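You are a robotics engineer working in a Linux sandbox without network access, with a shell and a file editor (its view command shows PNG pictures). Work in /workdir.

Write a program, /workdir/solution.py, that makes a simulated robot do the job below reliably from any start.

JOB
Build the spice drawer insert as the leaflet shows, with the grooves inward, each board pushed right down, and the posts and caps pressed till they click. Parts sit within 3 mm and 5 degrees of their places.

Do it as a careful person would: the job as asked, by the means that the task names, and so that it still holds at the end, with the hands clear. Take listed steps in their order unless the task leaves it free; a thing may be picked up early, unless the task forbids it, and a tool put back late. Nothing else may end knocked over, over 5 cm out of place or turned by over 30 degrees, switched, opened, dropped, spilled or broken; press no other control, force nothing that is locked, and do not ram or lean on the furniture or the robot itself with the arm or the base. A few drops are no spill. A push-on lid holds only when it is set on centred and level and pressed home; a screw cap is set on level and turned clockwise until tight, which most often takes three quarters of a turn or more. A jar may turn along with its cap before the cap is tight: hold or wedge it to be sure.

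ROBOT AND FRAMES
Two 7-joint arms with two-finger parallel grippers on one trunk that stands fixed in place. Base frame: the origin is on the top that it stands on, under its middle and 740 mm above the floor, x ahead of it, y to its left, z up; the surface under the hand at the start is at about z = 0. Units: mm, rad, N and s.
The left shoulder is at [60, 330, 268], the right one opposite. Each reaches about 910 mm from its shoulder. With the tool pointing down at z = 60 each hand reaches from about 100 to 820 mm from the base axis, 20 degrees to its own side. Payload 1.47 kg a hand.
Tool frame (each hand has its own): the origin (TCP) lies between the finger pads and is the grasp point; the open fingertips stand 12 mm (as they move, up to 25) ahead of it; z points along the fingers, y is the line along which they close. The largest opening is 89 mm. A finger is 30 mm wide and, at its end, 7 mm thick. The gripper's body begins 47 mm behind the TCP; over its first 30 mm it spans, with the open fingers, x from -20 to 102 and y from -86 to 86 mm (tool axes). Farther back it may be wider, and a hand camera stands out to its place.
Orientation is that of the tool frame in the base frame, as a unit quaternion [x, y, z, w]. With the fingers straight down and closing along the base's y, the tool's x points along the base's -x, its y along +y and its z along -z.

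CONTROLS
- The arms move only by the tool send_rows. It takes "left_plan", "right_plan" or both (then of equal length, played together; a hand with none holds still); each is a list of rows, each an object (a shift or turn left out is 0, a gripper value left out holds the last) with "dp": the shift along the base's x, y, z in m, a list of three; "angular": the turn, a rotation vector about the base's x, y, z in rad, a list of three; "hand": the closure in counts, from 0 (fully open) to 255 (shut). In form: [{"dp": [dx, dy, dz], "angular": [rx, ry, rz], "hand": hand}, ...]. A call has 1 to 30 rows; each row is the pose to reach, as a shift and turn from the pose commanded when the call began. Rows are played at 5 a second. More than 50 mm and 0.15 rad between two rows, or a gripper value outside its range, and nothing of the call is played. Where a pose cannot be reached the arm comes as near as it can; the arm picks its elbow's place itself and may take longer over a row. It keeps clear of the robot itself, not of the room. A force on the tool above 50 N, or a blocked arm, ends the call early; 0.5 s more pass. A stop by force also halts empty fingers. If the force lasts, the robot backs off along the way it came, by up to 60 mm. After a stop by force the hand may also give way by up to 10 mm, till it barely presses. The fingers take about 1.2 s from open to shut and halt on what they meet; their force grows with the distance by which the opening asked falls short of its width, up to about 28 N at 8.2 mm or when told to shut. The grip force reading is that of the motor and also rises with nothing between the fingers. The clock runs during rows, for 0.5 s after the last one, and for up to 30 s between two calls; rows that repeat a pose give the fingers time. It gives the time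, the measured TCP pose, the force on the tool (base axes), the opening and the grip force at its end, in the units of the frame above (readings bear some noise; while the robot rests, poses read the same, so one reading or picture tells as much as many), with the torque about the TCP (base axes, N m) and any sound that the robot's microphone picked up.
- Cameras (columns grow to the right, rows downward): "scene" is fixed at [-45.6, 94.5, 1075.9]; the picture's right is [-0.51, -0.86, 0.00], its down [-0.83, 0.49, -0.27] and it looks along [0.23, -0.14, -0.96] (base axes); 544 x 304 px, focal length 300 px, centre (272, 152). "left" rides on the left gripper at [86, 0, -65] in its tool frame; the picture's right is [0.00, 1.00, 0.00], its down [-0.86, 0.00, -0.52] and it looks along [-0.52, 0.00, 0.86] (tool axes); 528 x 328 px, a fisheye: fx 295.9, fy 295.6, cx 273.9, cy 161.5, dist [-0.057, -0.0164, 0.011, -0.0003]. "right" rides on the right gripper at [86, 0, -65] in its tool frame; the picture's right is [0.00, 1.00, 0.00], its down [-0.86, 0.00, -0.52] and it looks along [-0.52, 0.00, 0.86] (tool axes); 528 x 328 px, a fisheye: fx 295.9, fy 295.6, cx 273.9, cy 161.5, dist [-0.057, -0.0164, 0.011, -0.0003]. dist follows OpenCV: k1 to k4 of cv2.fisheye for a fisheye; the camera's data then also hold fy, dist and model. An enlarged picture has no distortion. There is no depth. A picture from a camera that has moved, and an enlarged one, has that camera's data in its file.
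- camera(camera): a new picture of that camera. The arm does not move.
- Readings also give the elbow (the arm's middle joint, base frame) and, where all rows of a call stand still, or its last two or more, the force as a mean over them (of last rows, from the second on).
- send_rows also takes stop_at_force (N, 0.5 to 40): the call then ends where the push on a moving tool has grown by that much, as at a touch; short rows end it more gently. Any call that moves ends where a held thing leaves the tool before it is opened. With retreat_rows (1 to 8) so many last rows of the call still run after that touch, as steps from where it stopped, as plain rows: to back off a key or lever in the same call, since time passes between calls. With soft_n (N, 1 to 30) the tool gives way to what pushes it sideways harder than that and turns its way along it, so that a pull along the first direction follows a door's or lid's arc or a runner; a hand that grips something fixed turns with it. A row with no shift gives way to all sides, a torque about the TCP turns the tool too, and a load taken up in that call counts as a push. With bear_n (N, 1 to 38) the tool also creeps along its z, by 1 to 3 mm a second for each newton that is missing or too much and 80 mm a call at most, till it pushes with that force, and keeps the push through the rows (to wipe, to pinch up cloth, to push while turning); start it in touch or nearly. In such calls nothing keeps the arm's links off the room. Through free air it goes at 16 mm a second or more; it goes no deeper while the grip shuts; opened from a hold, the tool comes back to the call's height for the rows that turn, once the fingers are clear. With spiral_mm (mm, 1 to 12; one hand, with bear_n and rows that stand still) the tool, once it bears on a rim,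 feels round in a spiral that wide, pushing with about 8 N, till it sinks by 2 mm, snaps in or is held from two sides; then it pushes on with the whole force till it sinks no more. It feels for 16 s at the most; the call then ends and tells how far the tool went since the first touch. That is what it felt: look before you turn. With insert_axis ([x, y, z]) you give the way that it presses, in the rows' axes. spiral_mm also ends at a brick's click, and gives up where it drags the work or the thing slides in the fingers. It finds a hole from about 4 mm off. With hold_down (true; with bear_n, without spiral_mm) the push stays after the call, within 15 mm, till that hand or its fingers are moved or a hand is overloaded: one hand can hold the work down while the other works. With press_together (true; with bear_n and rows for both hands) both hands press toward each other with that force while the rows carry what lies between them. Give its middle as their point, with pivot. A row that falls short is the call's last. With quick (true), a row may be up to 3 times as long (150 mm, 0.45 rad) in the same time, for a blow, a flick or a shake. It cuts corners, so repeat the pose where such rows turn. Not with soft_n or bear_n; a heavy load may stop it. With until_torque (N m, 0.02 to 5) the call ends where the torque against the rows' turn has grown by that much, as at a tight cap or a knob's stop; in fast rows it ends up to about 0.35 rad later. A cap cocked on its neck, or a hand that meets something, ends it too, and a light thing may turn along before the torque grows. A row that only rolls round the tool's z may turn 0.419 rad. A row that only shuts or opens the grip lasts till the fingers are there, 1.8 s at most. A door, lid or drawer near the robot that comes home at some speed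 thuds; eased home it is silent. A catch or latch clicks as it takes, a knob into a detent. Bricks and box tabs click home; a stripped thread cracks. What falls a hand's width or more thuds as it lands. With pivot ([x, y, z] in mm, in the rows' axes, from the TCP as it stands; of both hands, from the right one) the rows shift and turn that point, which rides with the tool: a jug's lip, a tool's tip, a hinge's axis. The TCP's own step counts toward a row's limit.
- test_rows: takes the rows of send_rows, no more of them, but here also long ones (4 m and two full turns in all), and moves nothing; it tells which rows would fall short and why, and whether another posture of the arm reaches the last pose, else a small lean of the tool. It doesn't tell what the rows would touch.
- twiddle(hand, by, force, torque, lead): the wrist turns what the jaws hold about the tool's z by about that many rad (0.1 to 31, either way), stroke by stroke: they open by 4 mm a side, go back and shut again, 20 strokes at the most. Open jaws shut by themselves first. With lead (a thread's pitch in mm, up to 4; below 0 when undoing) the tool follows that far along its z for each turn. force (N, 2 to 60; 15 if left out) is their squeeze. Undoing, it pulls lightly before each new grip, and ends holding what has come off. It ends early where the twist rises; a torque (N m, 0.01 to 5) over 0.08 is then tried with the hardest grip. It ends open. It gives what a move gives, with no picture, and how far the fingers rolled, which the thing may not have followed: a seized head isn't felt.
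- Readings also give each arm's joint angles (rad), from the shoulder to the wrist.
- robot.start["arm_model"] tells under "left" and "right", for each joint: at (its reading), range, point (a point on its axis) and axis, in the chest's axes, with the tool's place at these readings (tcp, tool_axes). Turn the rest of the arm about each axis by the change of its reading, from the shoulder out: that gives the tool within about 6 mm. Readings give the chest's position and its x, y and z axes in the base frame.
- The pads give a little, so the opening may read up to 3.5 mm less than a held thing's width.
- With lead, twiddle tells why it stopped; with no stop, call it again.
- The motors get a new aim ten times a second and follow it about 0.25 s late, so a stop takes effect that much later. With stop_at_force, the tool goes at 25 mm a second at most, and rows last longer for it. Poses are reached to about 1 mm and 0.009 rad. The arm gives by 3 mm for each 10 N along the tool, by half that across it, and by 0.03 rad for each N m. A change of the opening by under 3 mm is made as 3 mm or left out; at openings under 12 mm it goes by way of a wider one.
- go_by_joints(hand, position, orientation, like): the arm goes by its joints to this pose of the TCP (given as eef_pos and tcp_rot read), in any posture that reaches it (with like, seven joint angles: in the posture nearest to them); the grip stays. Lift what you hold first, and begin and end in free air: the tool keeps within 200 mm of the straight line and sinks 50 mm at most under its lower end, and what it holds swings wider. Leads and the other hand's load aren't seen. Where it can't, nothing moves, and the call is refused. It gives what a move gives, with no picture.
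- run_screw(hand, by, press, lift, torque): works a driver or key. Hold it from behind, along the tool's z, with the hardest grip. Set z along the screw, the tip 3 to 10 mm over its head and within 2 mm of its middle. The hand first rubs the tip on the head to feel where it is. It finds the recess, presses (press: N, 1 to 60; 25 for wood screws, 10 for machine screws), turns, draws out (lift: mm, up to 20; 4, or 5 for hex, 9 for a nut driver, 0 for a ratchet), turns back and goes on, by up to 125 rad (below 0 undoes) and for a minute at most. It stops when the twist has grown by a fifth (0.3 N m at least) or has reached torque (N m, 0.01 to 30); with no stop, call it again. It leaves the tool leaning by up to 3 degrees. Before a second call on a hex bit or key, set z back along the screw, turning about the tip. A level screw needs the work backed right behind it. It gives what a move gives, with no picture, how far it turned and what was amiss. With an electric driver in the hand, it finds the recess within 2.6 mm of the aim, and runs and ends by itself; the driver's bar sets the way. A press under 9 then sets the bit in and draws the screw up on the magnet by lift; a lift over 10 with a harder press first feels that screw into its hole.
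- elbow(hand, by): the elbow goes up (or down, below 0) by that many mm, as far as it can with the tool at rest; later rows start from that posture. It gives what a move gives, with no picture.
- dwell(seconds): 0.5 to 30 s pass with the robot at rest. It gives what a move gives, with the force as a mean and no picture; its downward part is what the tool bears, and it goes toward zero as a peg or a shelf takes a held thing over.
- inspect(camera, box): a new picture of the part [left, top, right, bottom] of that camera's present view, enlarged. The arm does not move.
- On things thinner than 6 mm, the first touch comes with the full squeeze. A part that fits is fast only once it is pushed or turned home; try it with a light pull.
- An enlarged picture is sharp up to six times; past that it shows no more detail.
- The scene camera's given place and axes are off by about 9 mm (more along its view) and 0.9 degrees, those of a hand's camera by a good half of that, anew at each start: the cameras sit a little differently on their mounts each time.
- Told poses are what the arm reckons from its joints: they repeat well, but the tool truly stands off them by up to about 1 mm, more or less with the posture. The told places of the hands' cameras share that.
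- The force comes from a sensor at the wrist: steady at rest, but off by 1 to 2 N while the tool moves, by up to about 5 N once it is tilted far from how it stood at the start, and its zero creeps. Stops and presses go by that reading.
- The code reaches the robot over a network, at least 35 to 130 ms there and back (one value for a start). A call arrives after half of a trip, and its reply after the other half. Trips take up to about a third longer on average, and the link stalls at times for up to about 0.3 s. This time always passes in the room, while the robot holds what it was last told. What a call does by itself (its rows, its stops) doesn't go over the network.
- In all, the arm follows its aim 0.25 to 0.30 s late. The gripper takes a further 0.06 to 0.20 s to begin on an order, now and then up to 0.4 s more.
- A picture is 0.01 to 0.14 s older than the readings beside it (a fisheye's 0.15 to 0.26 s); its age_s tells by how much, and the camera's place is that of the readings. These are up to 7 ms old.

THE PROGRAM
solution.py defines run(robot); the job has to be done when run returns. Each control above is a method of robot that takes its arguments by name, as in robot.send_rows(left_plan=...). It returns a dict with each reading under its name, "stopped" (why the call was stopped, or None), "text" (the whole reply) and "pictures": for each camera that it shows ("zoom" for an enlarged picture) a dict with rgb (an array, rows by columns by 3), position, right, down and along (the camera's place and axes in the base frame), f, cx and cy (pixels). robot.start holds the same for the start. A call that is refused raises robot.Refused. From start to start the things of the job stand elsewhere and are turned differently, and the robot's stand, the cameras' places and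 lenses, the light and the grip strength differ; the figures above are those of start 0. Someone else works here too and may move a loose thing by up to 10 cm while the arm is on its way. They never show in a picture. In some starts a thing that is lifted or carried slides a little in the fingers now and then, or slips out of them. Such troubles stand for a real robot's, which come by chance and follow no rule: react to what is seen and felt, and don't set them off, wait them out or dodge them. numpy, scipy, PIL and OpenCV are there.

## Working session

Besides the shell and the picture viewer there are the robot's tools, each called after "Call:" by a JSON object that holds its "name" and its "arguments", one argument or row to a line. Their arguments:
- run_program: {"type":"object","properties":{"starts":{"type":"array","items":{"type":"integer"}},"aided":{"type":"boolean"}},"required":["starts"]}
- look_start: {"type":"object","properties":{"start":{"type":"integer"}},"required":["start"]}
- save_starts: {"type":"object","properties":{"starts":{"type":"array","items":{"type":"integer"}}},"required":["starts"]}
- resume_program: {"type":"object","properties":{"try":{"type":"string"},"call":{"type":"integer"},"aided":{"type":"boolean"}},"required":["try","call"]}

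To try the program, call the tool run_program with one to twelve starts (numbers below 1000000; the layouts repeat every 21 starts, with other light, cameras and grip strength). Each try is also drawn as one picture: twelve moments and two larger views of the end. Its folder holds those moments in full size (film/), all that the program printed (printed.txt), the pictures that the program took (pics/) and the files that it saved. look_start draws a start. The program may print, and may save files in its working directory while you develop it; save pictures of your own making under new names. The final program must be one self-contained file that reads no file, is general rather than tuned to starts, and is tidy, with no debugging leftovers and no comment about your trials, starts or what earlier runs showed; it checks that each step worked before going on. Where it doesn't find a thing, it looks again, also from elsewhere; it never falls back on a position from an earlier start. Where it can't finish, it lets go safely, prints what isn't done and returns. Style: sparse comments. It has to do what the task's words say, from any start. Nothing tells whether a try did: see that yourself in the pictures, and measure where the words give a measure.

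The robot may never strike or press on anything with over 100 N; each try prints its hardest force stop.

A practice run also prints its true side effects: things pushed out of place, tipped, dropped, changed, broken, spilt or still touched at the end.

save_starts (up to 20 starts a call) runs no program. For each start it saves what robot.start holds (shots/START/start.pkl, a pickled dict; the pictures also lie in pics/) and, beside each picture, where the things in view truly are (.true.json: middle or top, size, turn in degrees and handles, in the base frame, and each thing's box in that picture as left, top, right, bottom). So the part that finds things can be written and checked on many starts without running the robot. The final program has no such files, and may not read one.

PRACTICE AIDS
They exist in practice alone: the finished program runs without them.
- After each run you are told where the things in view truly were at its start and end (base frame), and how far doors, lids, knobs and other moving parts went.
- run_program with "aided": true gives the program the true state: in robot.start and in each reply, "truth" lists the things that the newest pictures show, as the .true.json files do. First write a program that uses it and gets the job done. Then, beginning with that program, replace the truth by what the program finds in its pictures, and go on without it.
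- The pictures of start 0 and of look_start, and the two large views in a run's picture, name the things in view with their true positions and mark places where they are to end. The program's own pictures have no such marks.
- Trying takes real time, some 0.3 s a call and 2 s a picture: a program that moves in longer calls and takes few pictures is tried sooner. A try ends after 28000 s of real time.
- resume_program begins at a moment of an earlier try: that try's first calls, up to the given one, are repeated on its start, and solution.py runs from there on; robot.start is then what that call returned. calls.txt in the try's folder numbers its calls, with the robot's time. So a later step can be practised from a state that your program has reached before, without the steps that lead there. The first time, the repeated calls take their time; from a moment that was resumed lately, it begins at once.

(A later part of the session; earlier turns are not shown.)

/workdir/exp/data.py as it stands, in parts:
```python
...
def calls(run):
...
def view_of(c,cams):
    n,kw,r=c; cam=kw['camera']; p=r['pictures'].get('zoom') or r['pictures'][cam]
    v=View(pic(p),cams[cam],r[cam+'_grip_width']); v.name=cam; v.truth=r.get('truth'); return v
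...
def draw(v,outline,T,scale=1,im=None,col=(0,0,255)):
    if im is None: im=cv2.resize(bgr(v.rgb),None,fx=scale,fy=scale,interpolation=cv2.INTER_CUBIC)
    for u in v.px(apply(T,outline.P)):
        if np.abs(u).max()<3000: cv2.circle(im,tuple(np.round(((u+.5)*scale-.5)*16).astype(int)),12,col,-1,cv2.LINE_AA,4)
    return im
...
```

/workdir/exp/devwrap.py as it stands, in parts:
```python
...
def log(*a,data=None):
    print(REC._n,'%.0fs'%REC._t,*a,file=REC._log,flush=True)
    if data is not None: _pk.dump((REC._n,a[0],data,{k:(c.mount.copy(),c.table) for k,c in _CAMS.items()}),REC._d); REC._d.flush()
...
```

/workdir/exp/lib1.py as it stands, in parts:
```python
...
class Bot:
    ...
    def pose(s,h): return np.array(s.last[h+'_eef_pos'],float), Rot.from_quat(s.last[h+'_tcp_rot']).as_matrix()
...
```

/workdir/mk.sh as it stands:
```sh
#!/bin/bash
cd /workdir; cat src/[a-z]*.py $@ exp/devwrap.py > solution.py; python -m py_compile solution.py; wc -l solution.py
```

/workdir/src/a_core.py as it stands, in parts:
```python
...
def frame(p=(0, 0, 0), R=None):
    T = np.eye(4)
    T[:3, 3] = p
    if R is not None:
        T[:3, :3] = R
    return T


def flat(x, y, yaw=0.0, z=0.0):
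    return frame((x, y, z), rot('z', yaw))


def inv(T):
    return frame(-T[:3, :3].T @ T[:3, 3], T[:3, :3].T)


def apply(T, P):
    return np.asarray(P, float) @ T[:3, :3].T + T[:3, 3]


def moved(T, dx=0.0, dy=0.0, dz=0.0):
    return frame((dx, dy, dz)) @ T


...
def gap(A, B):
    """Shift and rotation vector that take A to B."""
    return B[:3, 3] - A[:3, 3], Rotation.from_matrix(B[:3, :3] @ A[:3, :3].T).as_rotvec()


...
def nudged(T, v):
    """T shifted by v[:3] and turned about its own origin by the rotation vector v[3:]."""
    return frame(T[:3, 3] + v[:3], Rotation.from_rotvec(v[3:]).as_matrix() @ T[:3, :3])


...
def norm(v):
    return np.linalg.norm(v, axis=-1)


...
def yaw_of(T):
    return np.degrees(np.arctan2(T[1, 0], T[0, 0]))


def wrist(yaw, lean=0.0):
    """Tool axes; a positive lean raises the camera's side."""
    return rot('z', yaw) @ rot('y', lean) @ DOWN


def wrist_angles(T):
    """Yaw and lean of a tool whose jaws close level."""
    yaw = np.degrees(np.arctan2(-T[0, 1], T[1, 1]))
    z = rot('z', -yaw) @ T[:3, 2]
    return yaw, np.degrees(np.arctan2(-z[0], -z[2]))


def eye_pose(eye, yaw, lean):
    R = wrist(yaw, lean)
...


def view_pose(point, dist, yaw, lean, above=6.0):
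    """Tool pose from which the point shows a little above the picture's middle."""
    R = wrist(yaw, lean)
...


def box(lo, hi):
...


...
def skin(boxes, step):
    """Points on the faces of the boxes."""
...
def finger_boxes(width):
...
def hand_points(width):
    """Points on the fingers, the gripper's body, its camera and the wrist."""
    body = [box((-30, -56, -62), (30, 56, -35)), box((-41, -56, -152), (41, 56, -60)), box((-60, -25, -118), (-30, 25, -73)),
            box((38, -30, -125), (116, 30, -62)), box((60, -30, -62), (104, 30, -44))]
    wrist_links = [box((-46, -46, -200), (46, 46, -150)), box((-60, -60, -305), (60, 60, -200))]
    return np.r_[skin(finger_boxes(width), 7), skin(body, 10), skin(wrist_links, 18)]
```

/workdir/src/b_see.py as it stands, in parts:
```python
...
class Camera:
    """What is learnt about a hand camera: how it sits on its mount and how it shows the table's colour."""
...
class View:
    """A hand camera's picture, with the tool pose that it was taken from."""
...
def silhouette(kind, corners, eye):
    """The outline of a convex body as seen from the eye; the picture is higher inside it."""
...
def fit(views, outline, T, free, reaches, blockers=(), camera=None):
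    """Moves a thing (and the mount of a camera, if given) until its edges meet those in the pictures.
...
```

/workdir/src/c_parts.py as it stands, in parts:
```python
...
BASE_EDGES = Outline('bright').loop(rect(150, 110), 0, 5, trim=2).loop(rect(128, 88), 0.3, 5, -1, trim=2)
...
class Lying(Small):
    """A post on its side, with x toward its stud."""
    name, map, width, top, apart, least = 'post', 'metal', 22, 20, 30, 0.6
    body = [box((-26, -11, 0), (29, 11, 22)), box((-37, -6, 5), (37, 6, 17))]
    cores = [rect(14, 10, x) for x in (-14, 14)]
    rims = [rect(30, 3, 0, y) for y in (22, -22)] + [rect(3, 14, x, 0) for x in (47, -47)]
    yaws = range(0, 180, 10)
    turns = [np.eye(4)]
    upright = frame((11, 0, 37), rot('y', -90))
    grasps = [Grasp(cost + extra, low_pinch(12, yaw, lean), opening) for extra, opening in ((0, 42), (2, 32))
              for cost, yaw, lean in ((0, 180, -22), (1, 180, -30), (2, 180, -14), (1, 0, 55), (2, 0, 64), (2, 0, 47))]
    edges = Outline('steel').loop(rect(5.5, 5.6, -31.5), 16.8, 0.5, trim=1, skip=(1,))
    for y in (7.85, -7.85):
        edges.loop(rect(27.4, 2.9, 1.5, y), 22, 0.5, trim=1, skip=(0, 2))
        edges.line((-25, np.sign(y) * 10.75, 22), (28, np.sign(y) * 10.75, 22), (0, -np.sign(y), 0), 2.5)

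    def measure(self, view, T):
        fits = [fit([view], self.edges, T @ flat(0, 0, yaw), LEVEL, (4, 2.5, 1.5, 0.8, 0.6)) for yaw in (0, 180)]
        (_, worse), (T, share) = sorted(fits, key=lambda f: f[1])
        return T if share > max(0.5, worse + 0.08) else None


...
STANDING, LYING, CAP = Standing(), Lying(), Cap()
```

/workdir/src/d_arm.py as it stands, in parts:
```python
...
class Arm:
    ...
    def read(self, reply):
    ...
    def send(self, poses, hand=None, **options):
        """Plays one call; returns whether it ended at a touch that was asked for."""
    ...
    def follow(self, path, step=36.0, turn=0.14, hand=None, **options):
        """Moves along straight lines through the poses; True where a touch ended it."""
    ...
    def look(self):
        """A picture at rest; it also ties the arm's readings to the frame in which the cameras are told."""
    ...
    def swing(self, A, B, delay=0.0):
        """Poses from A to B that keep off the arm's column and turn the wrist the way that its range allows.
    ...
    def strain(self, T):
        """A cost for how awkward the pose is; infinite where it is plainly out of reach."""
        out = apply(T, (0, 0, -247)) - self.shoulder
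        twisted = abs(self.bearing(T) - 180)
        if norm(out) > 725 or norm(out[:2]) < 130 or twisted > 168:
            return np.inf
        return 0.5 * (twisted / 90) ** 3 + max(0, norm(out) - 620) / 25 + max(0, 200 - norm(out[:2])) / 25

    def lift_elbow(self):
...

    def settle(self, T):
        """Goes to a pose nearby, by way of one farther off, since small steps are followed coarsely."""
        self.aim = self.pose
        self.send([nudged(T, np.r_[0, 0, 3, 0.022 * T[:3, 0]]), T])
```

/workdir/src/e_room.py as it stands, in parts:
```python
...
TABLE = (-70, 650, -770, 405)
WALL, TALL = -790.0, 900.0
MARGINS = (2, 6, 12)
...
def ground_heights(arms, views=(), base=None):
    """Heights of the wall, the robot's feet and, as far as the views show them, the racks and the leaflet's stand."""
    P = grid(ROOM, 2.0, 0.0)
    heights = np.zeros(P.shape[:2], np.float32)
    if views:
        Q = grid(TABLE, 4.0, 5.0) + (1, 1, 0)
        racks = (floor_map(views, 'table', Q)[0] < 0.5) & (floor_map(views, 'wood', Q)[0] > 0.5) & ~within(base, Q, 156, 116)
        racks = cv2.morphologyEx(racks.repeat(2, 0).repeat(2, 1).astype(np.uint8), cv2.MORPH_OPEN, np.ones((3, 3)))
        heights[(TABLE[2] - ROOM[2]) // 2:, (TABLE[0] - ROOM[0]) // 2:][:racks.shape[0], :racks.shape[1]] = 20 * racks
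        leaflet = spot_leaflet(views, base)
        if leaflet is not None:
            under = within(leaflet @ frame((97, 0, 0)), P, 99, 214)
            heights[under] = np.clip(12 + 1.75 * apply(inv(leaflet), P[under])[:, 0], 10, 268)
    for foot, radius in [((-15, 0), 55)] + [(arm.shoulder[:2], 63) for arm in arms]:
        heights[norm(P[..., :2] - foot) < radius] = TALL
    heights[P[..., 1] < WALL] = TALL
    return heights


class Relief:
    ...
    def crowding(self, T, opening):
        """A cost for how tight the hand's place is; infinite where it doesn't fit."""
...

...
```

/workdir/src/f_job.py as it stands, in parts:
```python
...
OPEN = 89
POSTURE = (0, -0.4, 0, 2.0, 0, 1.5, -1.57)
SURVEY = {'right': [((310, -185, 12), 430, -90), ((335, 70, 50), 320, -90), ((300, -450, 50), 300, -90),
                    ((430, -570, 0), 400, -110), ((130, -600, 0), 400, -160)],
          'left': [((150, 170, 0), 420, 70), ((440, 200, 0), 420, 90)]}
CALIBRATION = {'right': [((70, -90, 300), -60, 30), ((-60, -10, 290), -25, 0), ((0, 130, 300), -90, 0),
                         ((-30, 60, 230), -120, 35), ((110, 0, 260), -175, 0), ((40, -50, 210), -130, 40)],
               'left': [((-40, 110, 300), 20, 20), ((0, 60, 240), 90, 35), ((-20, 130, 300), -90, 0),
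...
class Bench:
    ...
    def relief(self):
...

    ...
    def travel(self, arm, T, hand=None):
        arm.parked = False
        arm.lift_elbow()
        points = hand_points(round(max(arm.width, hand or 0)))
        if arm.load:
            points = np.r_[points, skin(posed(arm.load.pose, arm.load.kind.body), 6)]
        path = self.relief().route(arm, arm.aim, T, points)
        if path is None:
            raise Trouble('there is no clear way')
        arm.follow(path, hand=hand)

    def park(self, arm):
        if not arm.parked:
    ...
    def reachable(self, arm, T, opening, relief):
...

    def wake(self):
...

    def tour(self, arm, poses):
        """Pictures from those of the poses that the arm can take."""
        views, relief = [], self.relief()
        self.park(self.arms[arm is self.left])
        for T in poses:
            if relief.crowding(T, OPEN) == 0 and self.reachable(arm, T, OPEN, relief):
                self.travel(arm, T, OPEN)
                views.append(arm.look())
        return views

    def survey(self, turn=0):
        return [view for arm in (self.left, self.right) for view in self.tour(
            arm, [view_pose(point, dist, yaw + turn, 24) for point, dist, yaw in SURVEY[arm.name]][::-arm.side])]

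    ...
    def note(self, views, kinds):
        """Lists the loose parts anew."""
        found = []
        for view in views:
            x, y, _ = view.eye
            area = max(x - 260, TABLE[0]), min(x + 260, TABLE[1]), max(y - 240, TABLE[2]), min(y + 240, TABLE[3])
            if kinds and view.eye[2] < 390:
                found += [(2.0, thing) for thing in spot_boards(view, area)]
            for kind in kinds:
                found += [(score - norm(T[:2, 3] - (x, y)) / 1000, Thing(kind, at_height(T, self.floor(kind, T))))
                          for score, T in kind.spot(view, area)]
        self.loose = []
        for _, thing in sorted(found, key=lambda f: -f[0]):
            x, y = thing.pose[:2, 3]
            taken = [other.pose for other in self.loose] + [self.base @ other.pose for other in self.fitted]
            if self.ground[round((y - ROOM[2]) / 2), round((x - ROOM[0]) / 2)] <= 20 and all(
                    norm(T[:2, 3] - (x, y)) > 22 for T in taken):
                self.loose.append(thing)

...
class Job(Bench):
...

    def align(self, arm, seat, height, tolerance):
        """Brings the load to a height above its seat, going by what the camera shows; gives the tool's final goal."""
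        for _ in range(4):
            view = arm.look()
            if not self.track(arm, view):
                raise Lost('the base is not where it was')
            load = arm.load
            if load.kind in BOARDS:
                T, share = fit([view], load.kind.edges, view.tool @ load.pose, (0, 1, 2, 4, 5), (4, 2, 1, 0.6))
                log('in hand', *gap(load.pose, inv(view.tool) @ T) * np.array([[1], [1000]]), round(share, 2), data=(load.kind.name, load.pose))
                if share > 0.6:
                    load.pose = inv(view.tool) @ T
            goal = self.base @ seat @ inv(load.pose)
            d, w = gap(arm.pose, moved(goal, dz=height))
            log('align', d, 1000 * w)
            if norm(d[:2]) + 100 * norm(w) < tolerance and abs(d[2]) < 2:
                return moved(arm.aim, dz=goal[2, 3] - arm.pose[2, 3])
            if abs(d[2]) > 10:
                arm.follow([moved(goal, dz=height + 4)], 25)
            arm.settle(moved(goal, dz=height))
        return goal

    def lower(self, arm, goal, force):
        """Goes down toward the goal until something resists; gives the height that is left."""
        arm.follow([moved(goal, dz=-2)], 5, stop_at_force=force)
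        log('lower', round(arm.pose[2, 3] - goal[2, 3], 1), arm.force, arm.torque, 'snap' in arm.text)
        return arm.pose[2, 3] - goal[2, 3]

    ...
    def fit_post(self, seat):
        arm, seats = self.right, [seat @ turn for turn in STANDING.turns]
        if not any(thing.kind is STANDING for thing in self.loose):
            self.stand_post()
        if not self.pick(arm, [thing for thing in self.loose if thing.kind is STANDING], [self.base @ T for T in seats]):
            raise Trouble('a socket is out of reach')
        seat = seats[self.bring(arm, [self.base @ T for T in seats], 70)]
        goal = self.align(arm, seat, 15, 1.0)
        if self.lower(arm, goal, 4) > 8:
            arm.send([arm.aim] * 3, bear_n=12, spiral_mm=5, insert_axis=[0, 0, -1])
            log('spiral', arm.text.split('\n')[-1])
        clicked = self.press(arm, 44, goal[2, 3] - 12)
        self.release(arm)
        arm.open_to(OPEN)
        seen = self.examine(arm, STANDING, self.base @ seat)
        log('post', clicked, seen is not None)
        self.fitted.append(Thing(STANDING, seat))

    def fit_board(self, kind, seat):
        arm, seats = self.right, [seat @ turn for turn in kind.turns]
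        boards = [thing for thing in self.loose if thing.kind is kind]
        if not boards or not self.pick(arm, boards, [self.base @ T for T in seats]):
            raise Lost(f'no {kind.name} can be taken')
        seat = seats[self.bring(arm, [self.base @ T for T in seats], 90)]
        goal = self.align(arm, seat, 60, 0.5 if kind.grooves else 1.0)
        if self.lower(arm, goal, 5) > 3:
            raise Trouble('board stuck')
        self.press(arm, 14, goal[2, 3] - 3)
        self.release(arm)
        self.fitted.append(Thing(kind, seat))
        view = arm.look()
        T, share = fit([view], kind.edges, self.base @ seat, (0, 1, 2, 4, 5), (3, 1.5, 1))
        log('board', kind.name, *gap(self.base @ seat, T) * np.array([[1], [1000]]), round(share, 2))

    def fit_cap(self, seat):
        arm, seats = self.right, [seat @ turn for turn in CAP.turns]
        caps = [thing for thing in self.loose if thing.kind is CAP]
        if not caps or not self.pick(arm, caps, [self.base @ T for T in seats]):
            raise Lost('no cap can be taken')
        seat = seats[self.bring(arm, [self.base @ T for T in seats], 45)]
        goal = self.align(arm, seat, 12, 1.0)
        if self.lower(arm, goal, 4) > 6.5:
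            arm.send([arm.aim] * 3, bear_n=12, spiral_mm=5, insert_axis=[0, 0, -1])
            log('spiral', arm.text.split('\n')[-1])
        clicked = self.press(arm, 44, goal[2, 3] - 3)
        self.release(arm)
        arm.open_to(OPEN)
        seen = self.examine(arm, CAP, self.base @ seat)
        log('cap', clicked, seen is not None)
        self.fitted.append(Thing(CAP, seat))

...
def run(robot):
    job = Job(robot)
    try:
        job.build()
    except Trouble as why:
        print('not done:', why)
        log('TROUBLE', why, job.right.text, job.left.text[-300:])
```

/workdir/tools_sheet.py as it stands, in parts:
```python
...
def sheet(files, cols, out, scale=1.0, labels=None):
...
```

View /workdir/runs/019_start0/film.png

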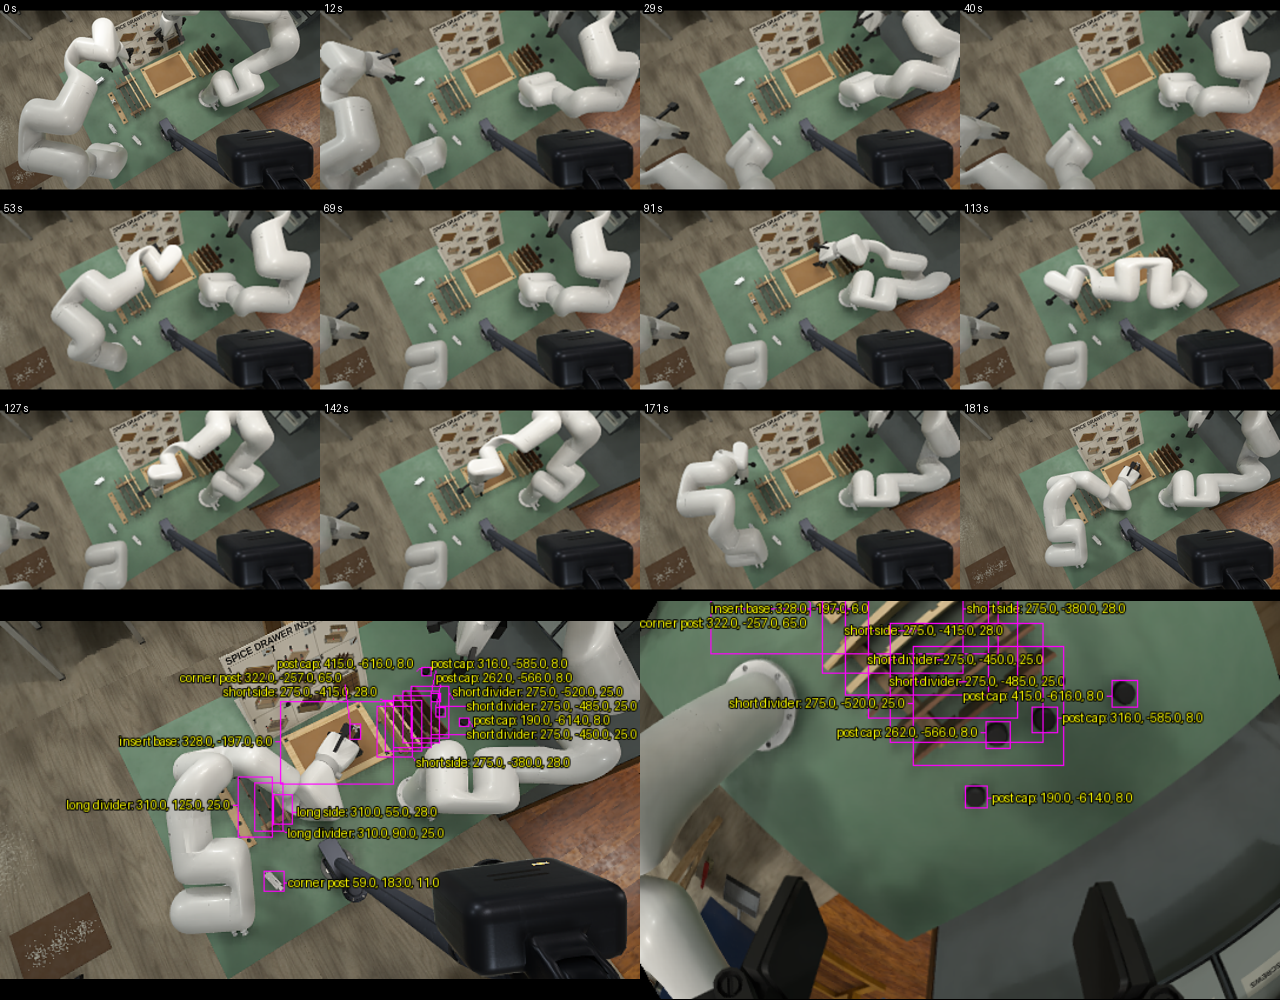

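```bash
cd /workdir && python - <<'E'
exec(open('/workdir/exp/data.py').read())
cs=calls('runs/019_start0')
for k in (68,69,70):
    n,kw,r=cs[k]; print(k,n,r.get('t'),r['right_eef_pos'],r['right_tcp_rot'],r['right_joint angles'],r['right_elbow'],r['text'].split('\n')[-1][:300])
for k,(n,kw,r) in enumerate(cs[:66]):
    if n=='camera': print(k,kw['camera'],np.round(r['pictures'][kw['camera']]['position']),r[kw['camera']+'_elbow'])
    if n=='test_rows' and 'every row' not in r['text']: print(k,r['text'][:300])
E
cat > exp/fine.py <<'E'
def run(robot):
    job=Job(robot); job.wake(); R=job.right
    R.follow(R.swing(R.aim,frame((300,-200,150),wrist(-87)))[1:])
    R.look(); T0=R.aim; rng=np.random.default_rng(0)
    def err(T):
        R.read(robot.dwell(seconds=0.5)); p=robot.camera(camera='right')['pictures']['right']; v=View(p,R.camera,89)
        d,w=gap(T,v.tool); return np.r_[d,1000*w]
    for name,pre in (('direct',None),('x22',[(0,0,3,.022,0,0)]),('x60',[(0,0,6,.06,0,0)]),('y60',[(0,0,6,0,.06,0)]),('z60',[(0,0,6,0,0,.06)]),('y30',[(0,0,6,0,.03,0)])):
        print(name)
        for k in range(6):
            T=nudged(T0,rng.normal(size=6)*(1,1,1,.006,.006,.006))
            R.send([nudged(T,np.array(p,float)) for p in pre or []]+[T]); print('  ',err(T))
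E
./mk.sh exp/fine.py
```

```text
68 test_rows None [351.4, -264.9, 116.6] [0.851, 0.398, 0.311, -0.145] [0.747, -1.318, -1.559, 3.074, -1.328, 0.639, -0.326] [-111.9, -561.2, 341.9] every row is in reach
69 elbow 108.1 [351.4, -264.8, 117.1] [0.851, 0.398, 0.311, -0.145] [0.646, -0.927, -1.271, 3.149, -0.731, 0.276, -0.698] [-90.0, -505.1, 456.1] chest axes: [[1.0, 0.0, 0.0], [0.0, 1.0, 0.0], [0.0, 0.0, 1.0]]
70 send_rows 112.0 [320.6, 189.4, 134.2] [0.708, 0.707, 0.0, -0.001] [1.784, 0.632, -0.846, 1.676, 0.529, 1.079, -0.794] [55.9, -125.1, 484.2] chest axes: [[1.0, 0.0, 0.0], [0.0, 1.0, 0.0], [0.0, 0.0, 1.0]]
9 left [438. 190. 420.] [12.2, 344.0, 561.9]
14 right [ 309. -177.  441.] [-112.1, -357.0, 510.1]
18 right [335.  75. 370.] [0.1, -323.0, 559.0]
22 right [ 300. -444.  350.] [-43.9, -351.0, 546.1]
26 right [ 137. -597.  400.] [-98.1, -234.1, 501.1]
31 left [280. -89. 312.] [133.9, 267.0, 548.9]
35 left [ 320. -140.  252.] [97.2, 279.1, 558.9]
40 left [300. -69. 312.] [128.1, 230.9, 541.1]
44 left [ 410. -181.  293.] [145.1, 227.8, 534.0]
50 right [ 396. -288.  312.] [83.9, -343.1, 564.0]
54 right [ 267. -206.  301.] [-62.0, -354.9, 537.9]
58 right [327. -66. 311.] [-64.0, -315.1, 537.9]
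62 right [ 437. -197.  271.] [-63.9, -253.9, 528.1]
1324 solution.py
```

Call:
{"name": "run_program", "arguments": {
  "starts": [0],
  "aided": true
}}

```text
start 0: the program ran to its end; ended at 91 s after 115 calls; force stops 0; side effects: none; picture: runs/020_start0/film.png
truly, at the start (base frame, mm): insert base middle [328.0, -197.0, 6.0], turned -93.0 degrees; long side middle [310.0, 55.0, 28.0], turned 0.0 degrees; short side middle [275.0, -380.0, 28.0], turned 0.0 degrees; long divider middle [310.0, 125.0, 25.0], turned 0.0 degrees; long side middle [310.0, 20.0, 28.0], turned 0.0 degrees; short side middle [275.0, -415.0, 28.0], turned -180.0 degrees; long divider middle [310.0, 90.0, 25.0], turned 0.0 degrees; short divider middle [275.0, -450.0, 25.0], turned 0.0 degrees; short divider middle [275.0, -485.0, 25.0], turned 0.0 degrees; short divider middle [275.0, -520.0, 25.0], turned 0.0 degrees; corner post middle [59.0, 183.0, 11.0], turned 180.0 degrees; post cap middle [190.0, -614.0, 8.0], turned 159.0 degrees; corner post middle [190.0, 273.0, 11.0], turned -7.0 degrees; post cap middle [262.0, -566.0, 8.0], turned -88.0 degrees; corner post middle [320.0, 190.0, 39.0], turned -90.0 degrees; post cap middle [316.0, -585.0, 8.0], turned -41.0 degrees
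truly, at the end (base frame, mm): insert base middle [328.0, -197.0, 6.0], turned -93.0 degrees; long side middle [310.0, 55.0, 28.0], turned 0.0 degrees; short side middle [275.0, -380.0, 28.0], turned 0.0 degrees; long divider middle [310.0, 125.0, 25.0], turned 0.0 degrees; long side middle [310.0, 20.0, 28.0], turned 0.0 degrees; short side middle [275.0, -415.0, 28.0], turned -180.0 degrees; long divider middle [310.0, 90.0, 25.0], turned 0.0 degrees; short divider middle [275.0, -450.0, 25.0], turned 0.0 degrees; short divider middle [275.0, -485.0, 25.0], turned 0.0 degrees; short divider middle [275.0, -520.0, 25.0], turned 0.0 degrees; corner post middle [59.0, 183.0, 11.0], turned 180.0 degrees; corner post middle [190.0, 273.0, 11.0], turned -7.0 degrees; corner post middle [320.0, 190.0, 39.0], turned -90.0 degrees; corner post middle [504.0, 210.0, 11.0], turned 86.0 degrees; post cap middle [415.0, -616.0, 8.0], turned -129.0 degrees; spice insert leaflet middle [559.0, -199.0, 133.0], turned -89.0 degrees
direct
   [-0.06 -0.6  -0.69  1.12  2.32 -2.15]
   [ 0.64 -0.41 -0.44 -2.14 -0.28 -0.5 ]
   [ 0.27 -0.07  0.04 -5.69 -0.51  1.8 ]
   [-0.19 -0.59 -0.04 -3.73  1.37 -1.59]
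   [ 0.14 -0.11 -0.48 -1.98 -3.   -0.59]
   [ 0.41 -0.13 -0.29 -6.27  0.8  -1.8 ]
x22
   [ 0.25 -0.16 -0.15 -4.23 -0.19  0.  ]
   [ 0.43  0.27 -0.08 -0.46 -4.15 -2.9 ]
   [ 0.75 -0.45 -0.2  -2.39 -4.51  1.32]
   [ 0.34 -0.33 -0.24 -2.21 -5.27 -0.25]
   [ 0.18 -0.31  0.1  -1.99 -3.46 -2.68]
   [ 0.41  0.35  0.35  0.9  -4.02 -3.49]
x60
   [ 0.48  0.03  0.54  1.71 -1.92  3.56]
   [0.59 0.08 0.14 1.23 0.12 4.11]
   [ 0.68  0.28  0.16 -3.1  -3.72 -0.16]
   [-0.04  0.34 -0.48 -0.14 -0.96  4.24]
   [ 0.06 -0.02 -0.17 -4.15 -4.06  1.55]
   [-0.05 -0.3   0.23  2.15 -1.17  1.26]
y60
   [-0.   -0.33 -0.15  0.78  1.42 -1.22]
   [ 0.23  0.25  0.07 -4.5  -0.47  2.4 ]
   [-0.06 -0.34  0.06 -0.    1.27  2.79]
   [ 0.29 -0.57  0.42 -0.89 -1.75 -4.58]
   [ 0.63 -0.63  0.12 -4.43 -0.78 -2.57]
   [ 0.4  -0.24 -0.09 -5.49 -0.87  1.38]
z60
   [ 0.6  -0.7   0.2  -0.27  0.78  2.27]
   [ 0.31 -0.36  0.73 -4.72 -1.41  1.05]
   [ 0.18 -0.39  0.19 -1.98 -0.5  -1.24]
   [ 0.4  -1.22  0.49 -1.09  2.04  3.44]
   [ 0.64 -0.35  0.76 -1.85 -4.3   0.72]
   [ 1.15 -0.11  0.45 -5.25 -0.3   4.67]
y30
   [ 0.17 -0.28  0.83 -0.34  0.13  0.26]
   [ 0.72 -0.64  0.88 -1.55 -0.41  1.54]
   [ 0.68 -0.2   0.31 -0.42 -0.64 -2.14]
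   [ 0.57 -0.35  0.34 -4.72  0.18 -1.17]
   [ 1.   -0.48  0.46 -2.73  0.34  2.62]
   [ 0.61 -0.82  0.44 -1.62 -0.77 -0.97]
```

```bash
cd /workdir && python - <<'E'
s=open('src/a_core.py').read()
i=s.index('    wrist_links =')
s=s[:i]+'''    a, b = np.meshgrid(np.radians(np.arange(0, 360, 8)), np.radians(np.arange(0, 360, 20)))
    ring = np.stack([(76 + 52 * np.cos(b)) * np.cos(a), (76 + 52 * np.cos(b)) * np.sin(a), 52 * np.sin(b) - 247], -1)
    return np.r_[skin(finger_boxes(width), 7), skin(body, 10), skin([box((-46, -46, -290), (46, 46, -150))], 18), ring.reshape(-1, 3)]


'''
s=s.replace('"""Points on the fingers, the gripper\'s body, its camera and the wrist."""','"""Points on the fingers, the gripper, its camera and the ring on which the forearm ends."""')
open('src/a_core.py','w').write(s)
s=open('src/e_room.py').read()
s=s.replace('''    for foot, radius in [((-15, 0), 55)] + [(arm.shoulder[:2], 63) for arm in arms]:
        heights[norm(P[..., :2] - foot) < radius] = TALL
    heights[P[..., 1] < WALL] = TALL
''','''    for arm in arms:
        heights[norm(P[..., :2] - arm.shoulder[:2]) < 63] = 180
    heights[(norm(P[..., :2] - POLE) < 52) | (P[..., 1] < WALL)] = TALL
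''').replace("WALL, TALL = -790.0, 900.0","POLE, WALL, TALL = (-15, 0), -790.0, 900.0")
open('src/e_room.py','w').write(s)
s=open('src/d_arm.py').read()
i=s.index('    def settle')
s=s[:i].rstrip()+'\n\n\n'
s=s.replace("max(0, 200 - norm(out[:2])) / 25","max(0, 260 - norm(out[:2])) / 40")
open('src/d_arm.py','w').write(s)
s=open('src/f_job.py').read()
i=s.index('SURVEY ='); j=s.index('CALIBRATION')
s=s[:i]+'''SURVEY = {'right': [((310, -180, 440), -90, 24), ((335, 75, 370), -90, 24), ((300, -445, 350), -90, 24),
                    ((440, -510, 400), -100, 8), ((140, -590, 400), -160, 24)],
          'left': [((150, 160, 420), 70, 24), ((440, 190, 420), 90, 24)]}
'''+s[j:]
s=s.replace("[view_pose(point, dist, yaw + turn, 24) for point, dist, yaw in SURVEY[arm.name]][::-arm.side])]","[eye_pose(eye, yaw + turn, lean) for eye, yaw, lean in SURVEY[arm.name]])]")
s=s.replace("((-30, 60, 230), -120, 35), ((110, 0, 260), -175, 0), ((40, -50, 210), -130, 40)]","((0, 80, 230), -100, 35), ((110, 0, 260), -175, 0), ((60, 20, 210), -100, 35)]")
s=s.replace("if relief.crowding(T, OPEN) == 0 and self.reachable(arm, T, OPEN, relief):","if relief.crowding(T, OPEN) < np.inf and self.reachable(arm, T, OPEN, relief):")
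s=s.replace("""                views.append(arm.look())
""","""                views.append(arm.look())
            else:
                log('skipped view', T[:3, 3], relief.crowding(T, OPEN))
""")
s=s.replace("""        arm.follow(path, hand=hand)
""","""        arm.follow(path, hand=hand)
        arm.lift_elbow()
""").replace("""        arm.parked = False
        arm.lift_elbow()
""","""        arm.parked = False
""")
i=s.index("            d, w = gap(arm.pose, moved(goal, dz=height))"); j=s.index("    def lower")
s=s[:i]+'''            d, w = gap(arm.pose, moved(goal, dz=height))
            log('align', d, 1000 * w)
            if np.abs(d).max() > 3:
                arm.follow([moved(goal, dz=height)], 15)
                continue
            step = np.r_[d, w] * (np.abs(np.r_[d, w]) > (0.75, 0.75, 3, 0.007, 0.007, 0.0055))
            if not step.any():
                break
            arm.send([nudged(arm.aim, step)])
        return moved(arm.aim, dz=goal[2, 3] - arm.pose[2, 3])

'''+s[j:]
s=s.replace("def align(self, arm, seat, height, tolerance):","def align(self, arm, seat, height):").replace("15, 1.0)","15)").replace("60, 0.5 if kind.grooves else 1.0)","60)").replace("12, 1.0)","12)")
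s=s.replace("""            if self.ground[round""","""            if self.ground[round""")
open('src/f_job.py','w').write(s)
s=open('src/c_parts.py').read()
s=s.replace("((0, 180, -22), (1, 180, -30), (2, 180, -14), (1, 0, 55), (2, 0, 64), (2, 0, 47))","((0, 180, -30), (1, 180, -22), (3, 180, -14), (1, 0, 52), (2, 0, 60), (2, 0, 45))")
open('src/c_parts.py','w').write(s)
E
./mk.sh
```

```text
1312 solution.py
```

Call:
{"name": "run_program", "arguments": {
  "starts": [0,1,15],
  "aided": true
}}

```text
start 0: the program ran to its end; ended at 180 s after 152 calls; force stops 0; side effects: none; picture: runs/021_start0/film.png
truly, at the start (base frame, mm): insert base middle [328.0, -197.0, 6.0], turned -93.0 degrees; long side middle [310.0, 55.0, 28.0], turned 0.0 degrees; short side middle [275.0, -380.0, 28.0], turned 0.0 degrees; long divider middle [310.0, 125.0, 25.0], turned 0.0 degrees; long side middle [310.0, 20.0, 28.0], turned 0.0 degrees; short side middle [275.0, -415.0, 28.0], turned -180.0 degrees; long divider middle [310.0, 90.0, 25.0], turned 0.0 degrees; short divider middle [275.0, -450.0, 25.0], turned 0.0 degrees; short divider middle [275.0, -485.0, 25.0], turned 0.0 degrees; short divider middle [275.0, -520.0, 25.0], turned 0.0 degrees; corner post middle [59.0, 183.0, 11.0], turned 180.0 degrees; post cap middle [190.0, -614.0, 8.0], turned 159.0 degrees; corner post middle [190.0, 273.0, 11.0], turned -7.0 degrees; post cap middle [262.0, -566.0, 8.0], turned -88.0 degrees; corner post middle [320.0, 190.0, 39.0], turned -90.0 degrees; post cap middle [316.0, -585.0, 8.0], turned -41.0 degrees
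truly, at the end (base frame, mm): insert base middle [328.0, -197.0, 6.0], turned -93.0 degrees; long side middle [310.0, 55.0, 28.0], turned 0.0 degrees; short side middle [275.0, -380.0, 28.0], turned 0.0 degrees; long divider middle [310.0, 125.0, 25.0], turned 0.0 degrees; long side middle [310.0, 20.0, 28.0], turned 0.0 degrees; short side middle [275.0, -415.0, 28.0], turned -180.0 degrees; long divider middle [310.0, 90.0, 25.0], turned 0.0 degrees; short divider middle [275.0, -450.0, 25.0], turned 0.0 degrees; short divider middle [275.0, -485.0, 25.0], turned 0.0 degrees; short divider middle [275.0, -520.0, 25.0], turned 0.0 degrees; corner post middle [59.0, 183.0, 11.0], turned 180.0 degrees; post cap middle [190.0, -614.0, 8.0], turned 159.0 degrees; corner post middle [190.0, 273.0, 11.0], turned -7.0 degrees; post cap middle [262.0, -566.0, 8.0], turned -88.0 degrees; corner post middle [240.0, -57.0, 39.0], turned -93.0 degrees; post cap middle [316.0, -585.0, 8.0], turned -41.0 degrees
not done: no post can be taken

start 1: the program ran to its end; ended at 133 s after 86 calls; force stops 0; side effects: none; picture: runs/021_start1/film.png
truly, at the start (base frame, mm): insert base middle [375.0, -179.0, 6.0], turned -81.0 degrees; long side middle [360.0, 55.0, 28.0], turned 0.0 degrees; short side middle [325.0, -380.0, 28.0], turned 0.0 degrees; long divider middle [360.0, 125.0, 25.0], turned 0.0 degrees; long side middle [360.0, 20.0, 28.0], turned 0.0 degrees; short side middle [325.0, -415.0, 28.0], turned -180.0 degrees; long divider middle [360.0, 90.0, 25.0], turned 0.0 degrees; short divider middle [325.0, -450.0, 25.0], turned 0.0 degrees; short divider middle [325.0, -485.0, 25.0], turned 0.0 degrees; short divider middle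 [325.0, -520.0, 25.0], turned 0.0 degrees; corner post middle [200.0, 238.0, 11.0], turned 173.0 degrees; post cap middle [305.0, -577.0, 8.0], turned 36.0 degrees; corner post middle [304.0, 312.0, 11.0], turned 80.0 degrees; post cap middle [227.0, -694.0, 8.0], turned 43.0 degrees; corner post middle [399.0, 252.0, 11.0], turned -155.0 degrees; post cap middle [533.0, -611.0, 8.0], turned -35.0 degrees
truly, at the end (base frame, mm): insert base middle [375.0, -179.0, 6.0], turned -81.0 degrees; long side middle [360.0, 55.0, 28.0], turned 0.0 degrees; short side middle [325.0, -380.0, 28.0], turned 0.0 degrees; long divider middle [360.0, 125.0, 25.0], turned 0.0 degrees; long side middle [360.0, 20.0, 28.0], turned 0.0 degrees; short side middle [325.0, -415.0, 28.0], turned -180.0 degrees; long divider middle [360.0, 90.0, 25.0], turned 0.0 degrees; short divider middle [325.0, -450.0, 25.0], turned 0.0 degrees; short divider middle [325.0, -485.0, 25.0], turned 0.0 degrees; short divider middle [325.0, -520.0, 25.0], turned 0.0 degrees; corner post middle [200.0, 238.0, 11.0], turned 173.0 degrees; post cap middle [305.0, -577.0, 8.0], turned 36.0 degrees; corner post middle [304.0, 312.0, 11.0], turned 80.0 degrees; post cap middle [227.0, -694.0, 8.0], turned 43.0 degrees; corner post middle [399.0, 252.0, 11.0], turned -155.0 degrees; post cap middle [533.0, -611.0, 8.0], turned -35.0 degrees
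not done: a post is not where it was

start 15: the program ran to its end; ended at 116 s after 72 calls; force stops 0; side effects: none; picture: runs/021_start15/film.png
truly, at the start (base frame, mm): insert base middle [244.0, -191.0, 6.0], turned -94.0 degrees; long side middle [310.0, 55.0, 28.0], turned 0.0 degrees; short side middle [275.0, -380.0, 28.0], turned 0.0 degrees; long divider middle [310.0, 125.0, 25.0], turned 0.0 degrees; long side middle [310.0, 20.0, 28.0], turned 0.0 degrees; short side middle [275.0, -415.0, 28.0], turned -180.0 degrees; long divider middle [310.0, 90.0, 25.0], turned 0.0 degrees; short divider middle [275.0, -450.0, 25.0], turned 0.0 degrees; short divider middle [275.0, -485.0, 25.0], turned 0.0 degrees; short divider middle [275.0, -520.0, 25.0], turned 0.0 degrees; corner post middle [119.0, 126.0, 11.0], turned 31.0 degrees; post cap middle [139.0, -464.0, 8.0], turned 74.0 degrees; post cap middle [222.0, -695.0, 8.0], turned 154.0 degrees; corner post middle [305.0, 270.0, 11.0], turned 155.0 degrees; post cap middle [301.0, -651.0, 8.0], turned 103.0 degrees; corner post middle [380.0, 190.0, 39.0], turned -90.0 degrees
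truly, at the end (base frame, mm): insert base middle [244.0, -191.0, 6.0], turned -94.0 degrees; long side middle [310.0, 55.0, 28.0], turned 0.0 degrees; short side middle [275.0, -380.0, 28.0], turned 0.0 degrees; long divider middle [310.0, 125.0, 25.0], turned 0.0 degrees; long side middle [310.0, 20.0, 28.0], turned 0.0 degrees; short side middle [275.0, -415.0, 28.0], turned -180.0 degrees; long divider middle [310.0, 90.0, 25.0], turned 0.0 degrees; short divider middle [275.0, -450.0, 25.0], turned 0.0 degrees; short divider middle [275.0, -485.0, 25.0], turned 0.0 degrees; short divider middle [275.0, -520.0, 25.0], turned 0.0 degrees; corner post middle [119.0, 126.0, 11.0], turned 31.0 degrees; post cap middle [139.0, -464.0, 8.0], turned 74.0 degrees; corner post middle [78.0, 230.0, 11.0], turned -48.0 degrees; post cap middle [222.0, -695.0, 8.0], turned 154.0 degrees; corner post middle [305.0, 270.0, 11.0], turned 155.0 degrees; post cap middle [301.0, -651.0, 8.0], turned 103.0 degrees
not done: the right arm fell short
```

```bash
cd /workdir && sed -i "s/log('TROUBLE', why, job.right.text, job.left.text\[-300:\])/log('TROUBLE', why)/" src/f_job.py; for s in 0 1 15; do echo == $s; grep -E '^[0-9]+ [0-9]+s' runs/021_start$s/log.txt | cut -c1-220; done
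```

```text
== 0
8 12s     left hand out of reach, approached as far as the arm can: row 1
53 73s cal left 4 [ 326.7  -196.91   11.34] 87.12 1.0 [ 0.38  1.03  6.95 -3.52 -1.57 -7.09]
79 104s cal right 6 [ 327.53 -197.82   11.54] 87.09 1.0 [ 8.46 -2.59 -0.65 10.98  0.56 -7.16]
79 104s loose [('capC', 4), ('long dividerB', 2), ('long sideB', 2), ('postL', 3), ('postS', 1), ('short dividerB', 3), ('short sideB', 2)]
81 104s plan right post 0 [0.  0.5 0. ] [-90.  -0.] [-93.  -0.]
85 128s examine post 1 (array([0.91, 0.67, 0.  ]), -0.1)
89 135s grip post 22.0 [ 0.51 -0.62  0.09] [-0.3  0.   0.3]
94 141s track [ 0.43 -0.14  0.  ] 0.01 0.98
94 141s align [  1.06  -0.42 -54.96] [ 0.18  3.85 -3.88]
97 143s track [0.47 0.37 0.  ] -0.02 0.97
97 143s align [ 0.53  0.2  -0.74] [1.03 1.96 4.15]
98 145s lower 2.8 [-1.  -0.2  3.1] [-0.03 -0.01  0.01] False
99 146s press 64.9 [-0.8 -0.8  5.2] False
100 147s press 64.9 [-1.9 -1.5 10.2] False
101 148s press 64.8 [-3.1 -3.7 15.7] False
102 148s     heard: snap
102 148s press 63.8 [-5.2 -6.7 20.8] True
109 155s examine post 1 (array([-0.59, -1.3 ,  0.  ]), 0.1)
109 155s post True True
112 160s plan left post 0 [0.  0.5 0. ] [-170.  -30.] [117.  60.]
116 165s examine post 1 (array([0.73, 1.  , 0.  ]), 177.3)
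118 165s plan left post 0 [0.  1.5 0. ] [-80. -30.] [117.  60.]
122 170s examine post 1 (array([0.18, 0.64, 0.  ]), -178.9)
152 178s TROUBLE no post can be taken t: 160.2
152 178s real 283 s, cpu 26 s
== 1
8 12s     left hand out of reach, approached as far as the arm can: row 1
53 72s cal left 4 [ 374.66 -177.64   10.59] 99.25 1.0 [-0.13 -0.59 -0.64  0.6  -0.66 -6.08]
79 103s cal right 6 [ 373.41 -179.02   11.19] 99.31 1.0 [  0.21  -0.19  -0.47   6.41 -10.97 -11.96]
79 103s loose [('capC', 4), ('long dividerB', 2), ('long sideB', 2), ('postL', 4), ('short dividerB', 3), ('short sideB', 2)]
82 127s plan left post 0 [0.  0.6 0. ] [-140.  -30.] [129.  60.]
86 133s examine post 1 None
86 133s TROUBLE a post is not where it was t: 126.9
86 133s real 199 s, cpu 25 s
== 15
8 15s     left hand out of reach, approached as far as the arm can: row 1
44 61s skipped view [ 220.  -146.2  247.4] 0
48 65s cal left 3 [ 244.28 -191.83   11.47] 85.84 1.0 [ 1.99 -0.21 -4.93  2.08  2.16 -7.75]
63 84s skipped view [ 238.45 -144.88  139.11] 0
71 94s cal right 5 [ 244.3  -188.7    10.78] 85.78 0.99 [2.11 1.69 2.97 3.51 6.52 7.5 ]
71 94s loose [('capC', 4), ('long dividerB', 2), ('long sideB', 2), ('postL', 4), ('postS', 1), ('short dividerB', 3), ('short sideB', 2)]
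71 94s slide 81 137 (array([28., 24.,  0.]), array([0.  , 0.  , 0.26]))
72 116s     right hand out of reach, approached as far as the arm can: row 2 (row 2: the arm would meet the robot's body; short by 6.0 mm and 0.052 rad)
72 116s TROUBLE the right arm fell short t: 115.5
72 116s real 178 s, cpu 24 s
```

```bash
cd /workdir && cat > tmp/b2.py <<'E'
exec(open('/workdir/exp/data.py').read())
cs=calls('runs/021_start0')
for k in range(123,132): print(k,cs[k][0],len(cs[k][1].get('left_plan',[])),(cs[k][2] if isinstance(cs[k][2],str) else cs[k][2]['text'])[:420])
r=cs[122][2]; print(r['left_joint angles'],r['left_eef_pos'],r['left_elbow'])
cs=calls('runs/021_start15')
for k in (70,72): r=cs[k][2]; print(cs[k][0],r['right_joint angles'],r['right_eef_pos'],r['right_elbow'])
print(np.round([[*np.array(x['dp'])*1000,*x['angular']] for x in cs[72][1]['right_plan']],2))
M=pickle.load(open('tmp/mounts.pkl','rb')); print(M[15,'right'])
cams={'right':Camera(),'left':Camera()}
vs=[view_of(c,cams) for c in cs if c[0]=='camera' and c[1]['camera']=='right']
cams['right'].mount=np.array([2.11,1.69,2.97,3.51,6.52,7.5]); B=flat(244.3,-188.7,85.78,10.78)
for v in vs:
    Q,sh=fit([v],BASE_EDGES,B,(0,1,2,5),(4,2,1.5,1.2)); print(np.round(v.tool[:3,3]),np.round(wrist_angles(v.tool)),Q[:3,3]-B[:3,3],round(yaw_of(Q)-yaw_of(B),3),round(sh,2))
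B2,sh=fit(vs,BASE_EDGES,B,(0,1,2,5),(4,2,1.5,1.2),camera=cams['right']); print(B2[:3,3],cams['right'].mount,sh)
E
python tmp/b2.py; ls runs/021_start1/pics | tail -4
```

```text
123 test_rows 16 left hand would fall short: row 10, 11, 12, 13, 14, 15, 16 (row 10: the arm would meet the robot's body; short by 12.0 mm and 1.99 rad; another posture of the arm reaches the last pose)
124 test_rows 10 every row is in reach
125 test_rows 13 left hand would fall short: row 7, 8, 9, 10, 11, 12, 13 (row 7: joint 2, 4 at its end (1 is at the shoulder); short by 6.0 mm and 0.052 rad; no clear posture reaches the last pose from here; it does with the tool turned by [0.087, 0.209, -0.14] rad about the base axes)
126 test_rows 10 every row is in reach
127 test_rows 11 left hand would fall short: row 9, 10, 11 (row 9: the arm would meet the robot's body; short by 15.0 mm and 0.017 rad; no clear posture reaches the last pose from here; it does with the tool turned by [0.244, 0.035, -0.105] rad about the base axes)
128 test_rows 11 every row is in reach
129 test_rows 13 left hand would fall short: row 8, 9, 10, 11, 12, 13 (row 8: joint 4, 7 at its end (1 is at the shoulder); short by 19.0 mm and 2.653 rad; no clear posture reaches the last pose from here; it does with the tool turned by [0.105, 0.209, -0.122] rad about the base axes)
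130 test_rows 16 left hand would fall short: row 10, 11, 12, 13, 14, 15, 16 (row 10: the arm would meet the robot's body; short by 12.0 mm and 1.99 rad; another posture of the arm reaches the last pose)
131 test_rows 10 every row is in reach
[0.351, 0.124, -0.288, 2.356, 0.871, 0.742, 1.126] [501.9, 222.4, 100.7] [146.0, 313.9, 553.0]
dwell [-0.112, -0.702, 0.243, 3.042, 1.026, 0.916, -2.025] [297.9, -206.1, 119.3] [-88.0, -300.8, 525.1]
send_rows [0.836, -1.061, -1.121, 3.163, -0.822, 0.606, -0.586] [287.2, -202.5, 103.4] [-68.9, -543.1, 430.9]
[[ -6.76   2.04 -10.    -0.07   0.02  -0.11]
 [-13.53   4.09 -20.5   -0.15   0.04  -0.22]
 [-20.29   6.13 -31.01  -0.22   0.08  -0.33]
 [-27.05   8.18 -41.51  -0.28   0.12  -0.43]
 [-33.81  10.22 -52.02  -0.35   0.17  -0.54]
 [-40.58  12.27 -62.52  -0.41   0.22  -0.64]
 [-47.34  14.31 -73.03  -0.47   0.29  -0.75]
 [-54.1   16.35 -81.04  -0.52   0.36  -0.85]
 [-54.1   16.35 -84.04  -0.52   0.36  -0.85]]
(array([3.28, 0.94, 4.03, 2.05, 3.85, 2.71]), array([[   0.07,   -1.  ,    0.  ,  244.11],
       [   1.  ,    0.07,    0.  , -189.1 ],
       [   0.  ,    0.  ,    1.  ,    9.56],
       [   0.  ,    0.  ,    0.  ,    1.  ]]))
[ 310. -231.  346.] [-90.  24.] [ 0.37  0.15 -0.31] 0.002 0.99
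[335.  23. 276.] [-90.  24.] [-1.02  0.19  0.17] -0.037 0.99
[ 300. -497.  256.] [-90.  24.] [ 1.48  0.09 -1.34] 0.072 0.99
[ 427. -585.  324.] [-100.    8.] [0. 0. 0.] 0.0 0.0
[  91. -608.  306.] [-160.   24.] [ 2.49  0.05 -3.11] 0.07 0.99
[ 336. -319.  213.] [-60.  30.] [ 0.32 -0.11 -0.42] -0.099 0.98
[ 263. -239.  237.] [-25.   0.] [-0.32  0.04  0.42] -0.039 0.99
[ 244. -148.  247.] [-90.  -0.] [-0.35 -0.15 -0.17] 0.018 0.99
[ 269. -200.  207.] [-175.   -0.] [-0.07 -0.04 -0.09] 0.07 0.99
[ 298. -205.  119.] [-100.   35.] [ 0.09  0.15 -0.04] -0.051 1.0
[ 244.4  -188.93   10.81] [3.33 1.82 2.74 3.75 3.94 2.76] 0.9516699410609037
102_left.json
102_left.png
103_zoom.json
103_zoom.png
```

```bash
cd /workdir && cat >> exp/data.py <<'E'
def records(run):
    f=open(run+'/data.pkl','rb'); out=[]
    while True:
        try: out.append(pickle.load(f))
        except Exception: return out
def view_at(cs,n,mounts):
    while cs[n][0] not in ('camera','inspect'): n-=1
    cams={}
    for k,(m,t) in mounts.items(): cams[k]=Camera(); cams[k].mount=m; cams[k].table=t
    return view_of(cs[n],cams)
KINDS={'Standing':STANDING,'Lying':LYING,'Cap':CAP}
E
cat > tmp/b3.py <<'E'
exec(open('/workdir/exp/data.py').read())
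ims=[];lb=[]
for run in sys.argv[1:]:
    cs=calls(run)
    for n,tag,d,m in records(run):
        if tag!='examine': continue
        k=KINDS[d[0]]; v=view_at(cs,n,m); T=d[2] if d[2] is not None else d[1]
        o=k.edges if k is not CAP else silhouette('shade',k.shape,apply(inv(T),v.eye))
        ims.append(cv2.resize(draw(v,o,T),(396,396),interpolation=cv2.INTER_AREA)); lb.append(f'{run[-7:]} {n} {d[2] is not None}')
sheet(ims[:16],4,'tmp/s.png',1,lb)
E
python tmp/b3.py runs/021_start0 runs/021_start1
```

```text
(no output)
```

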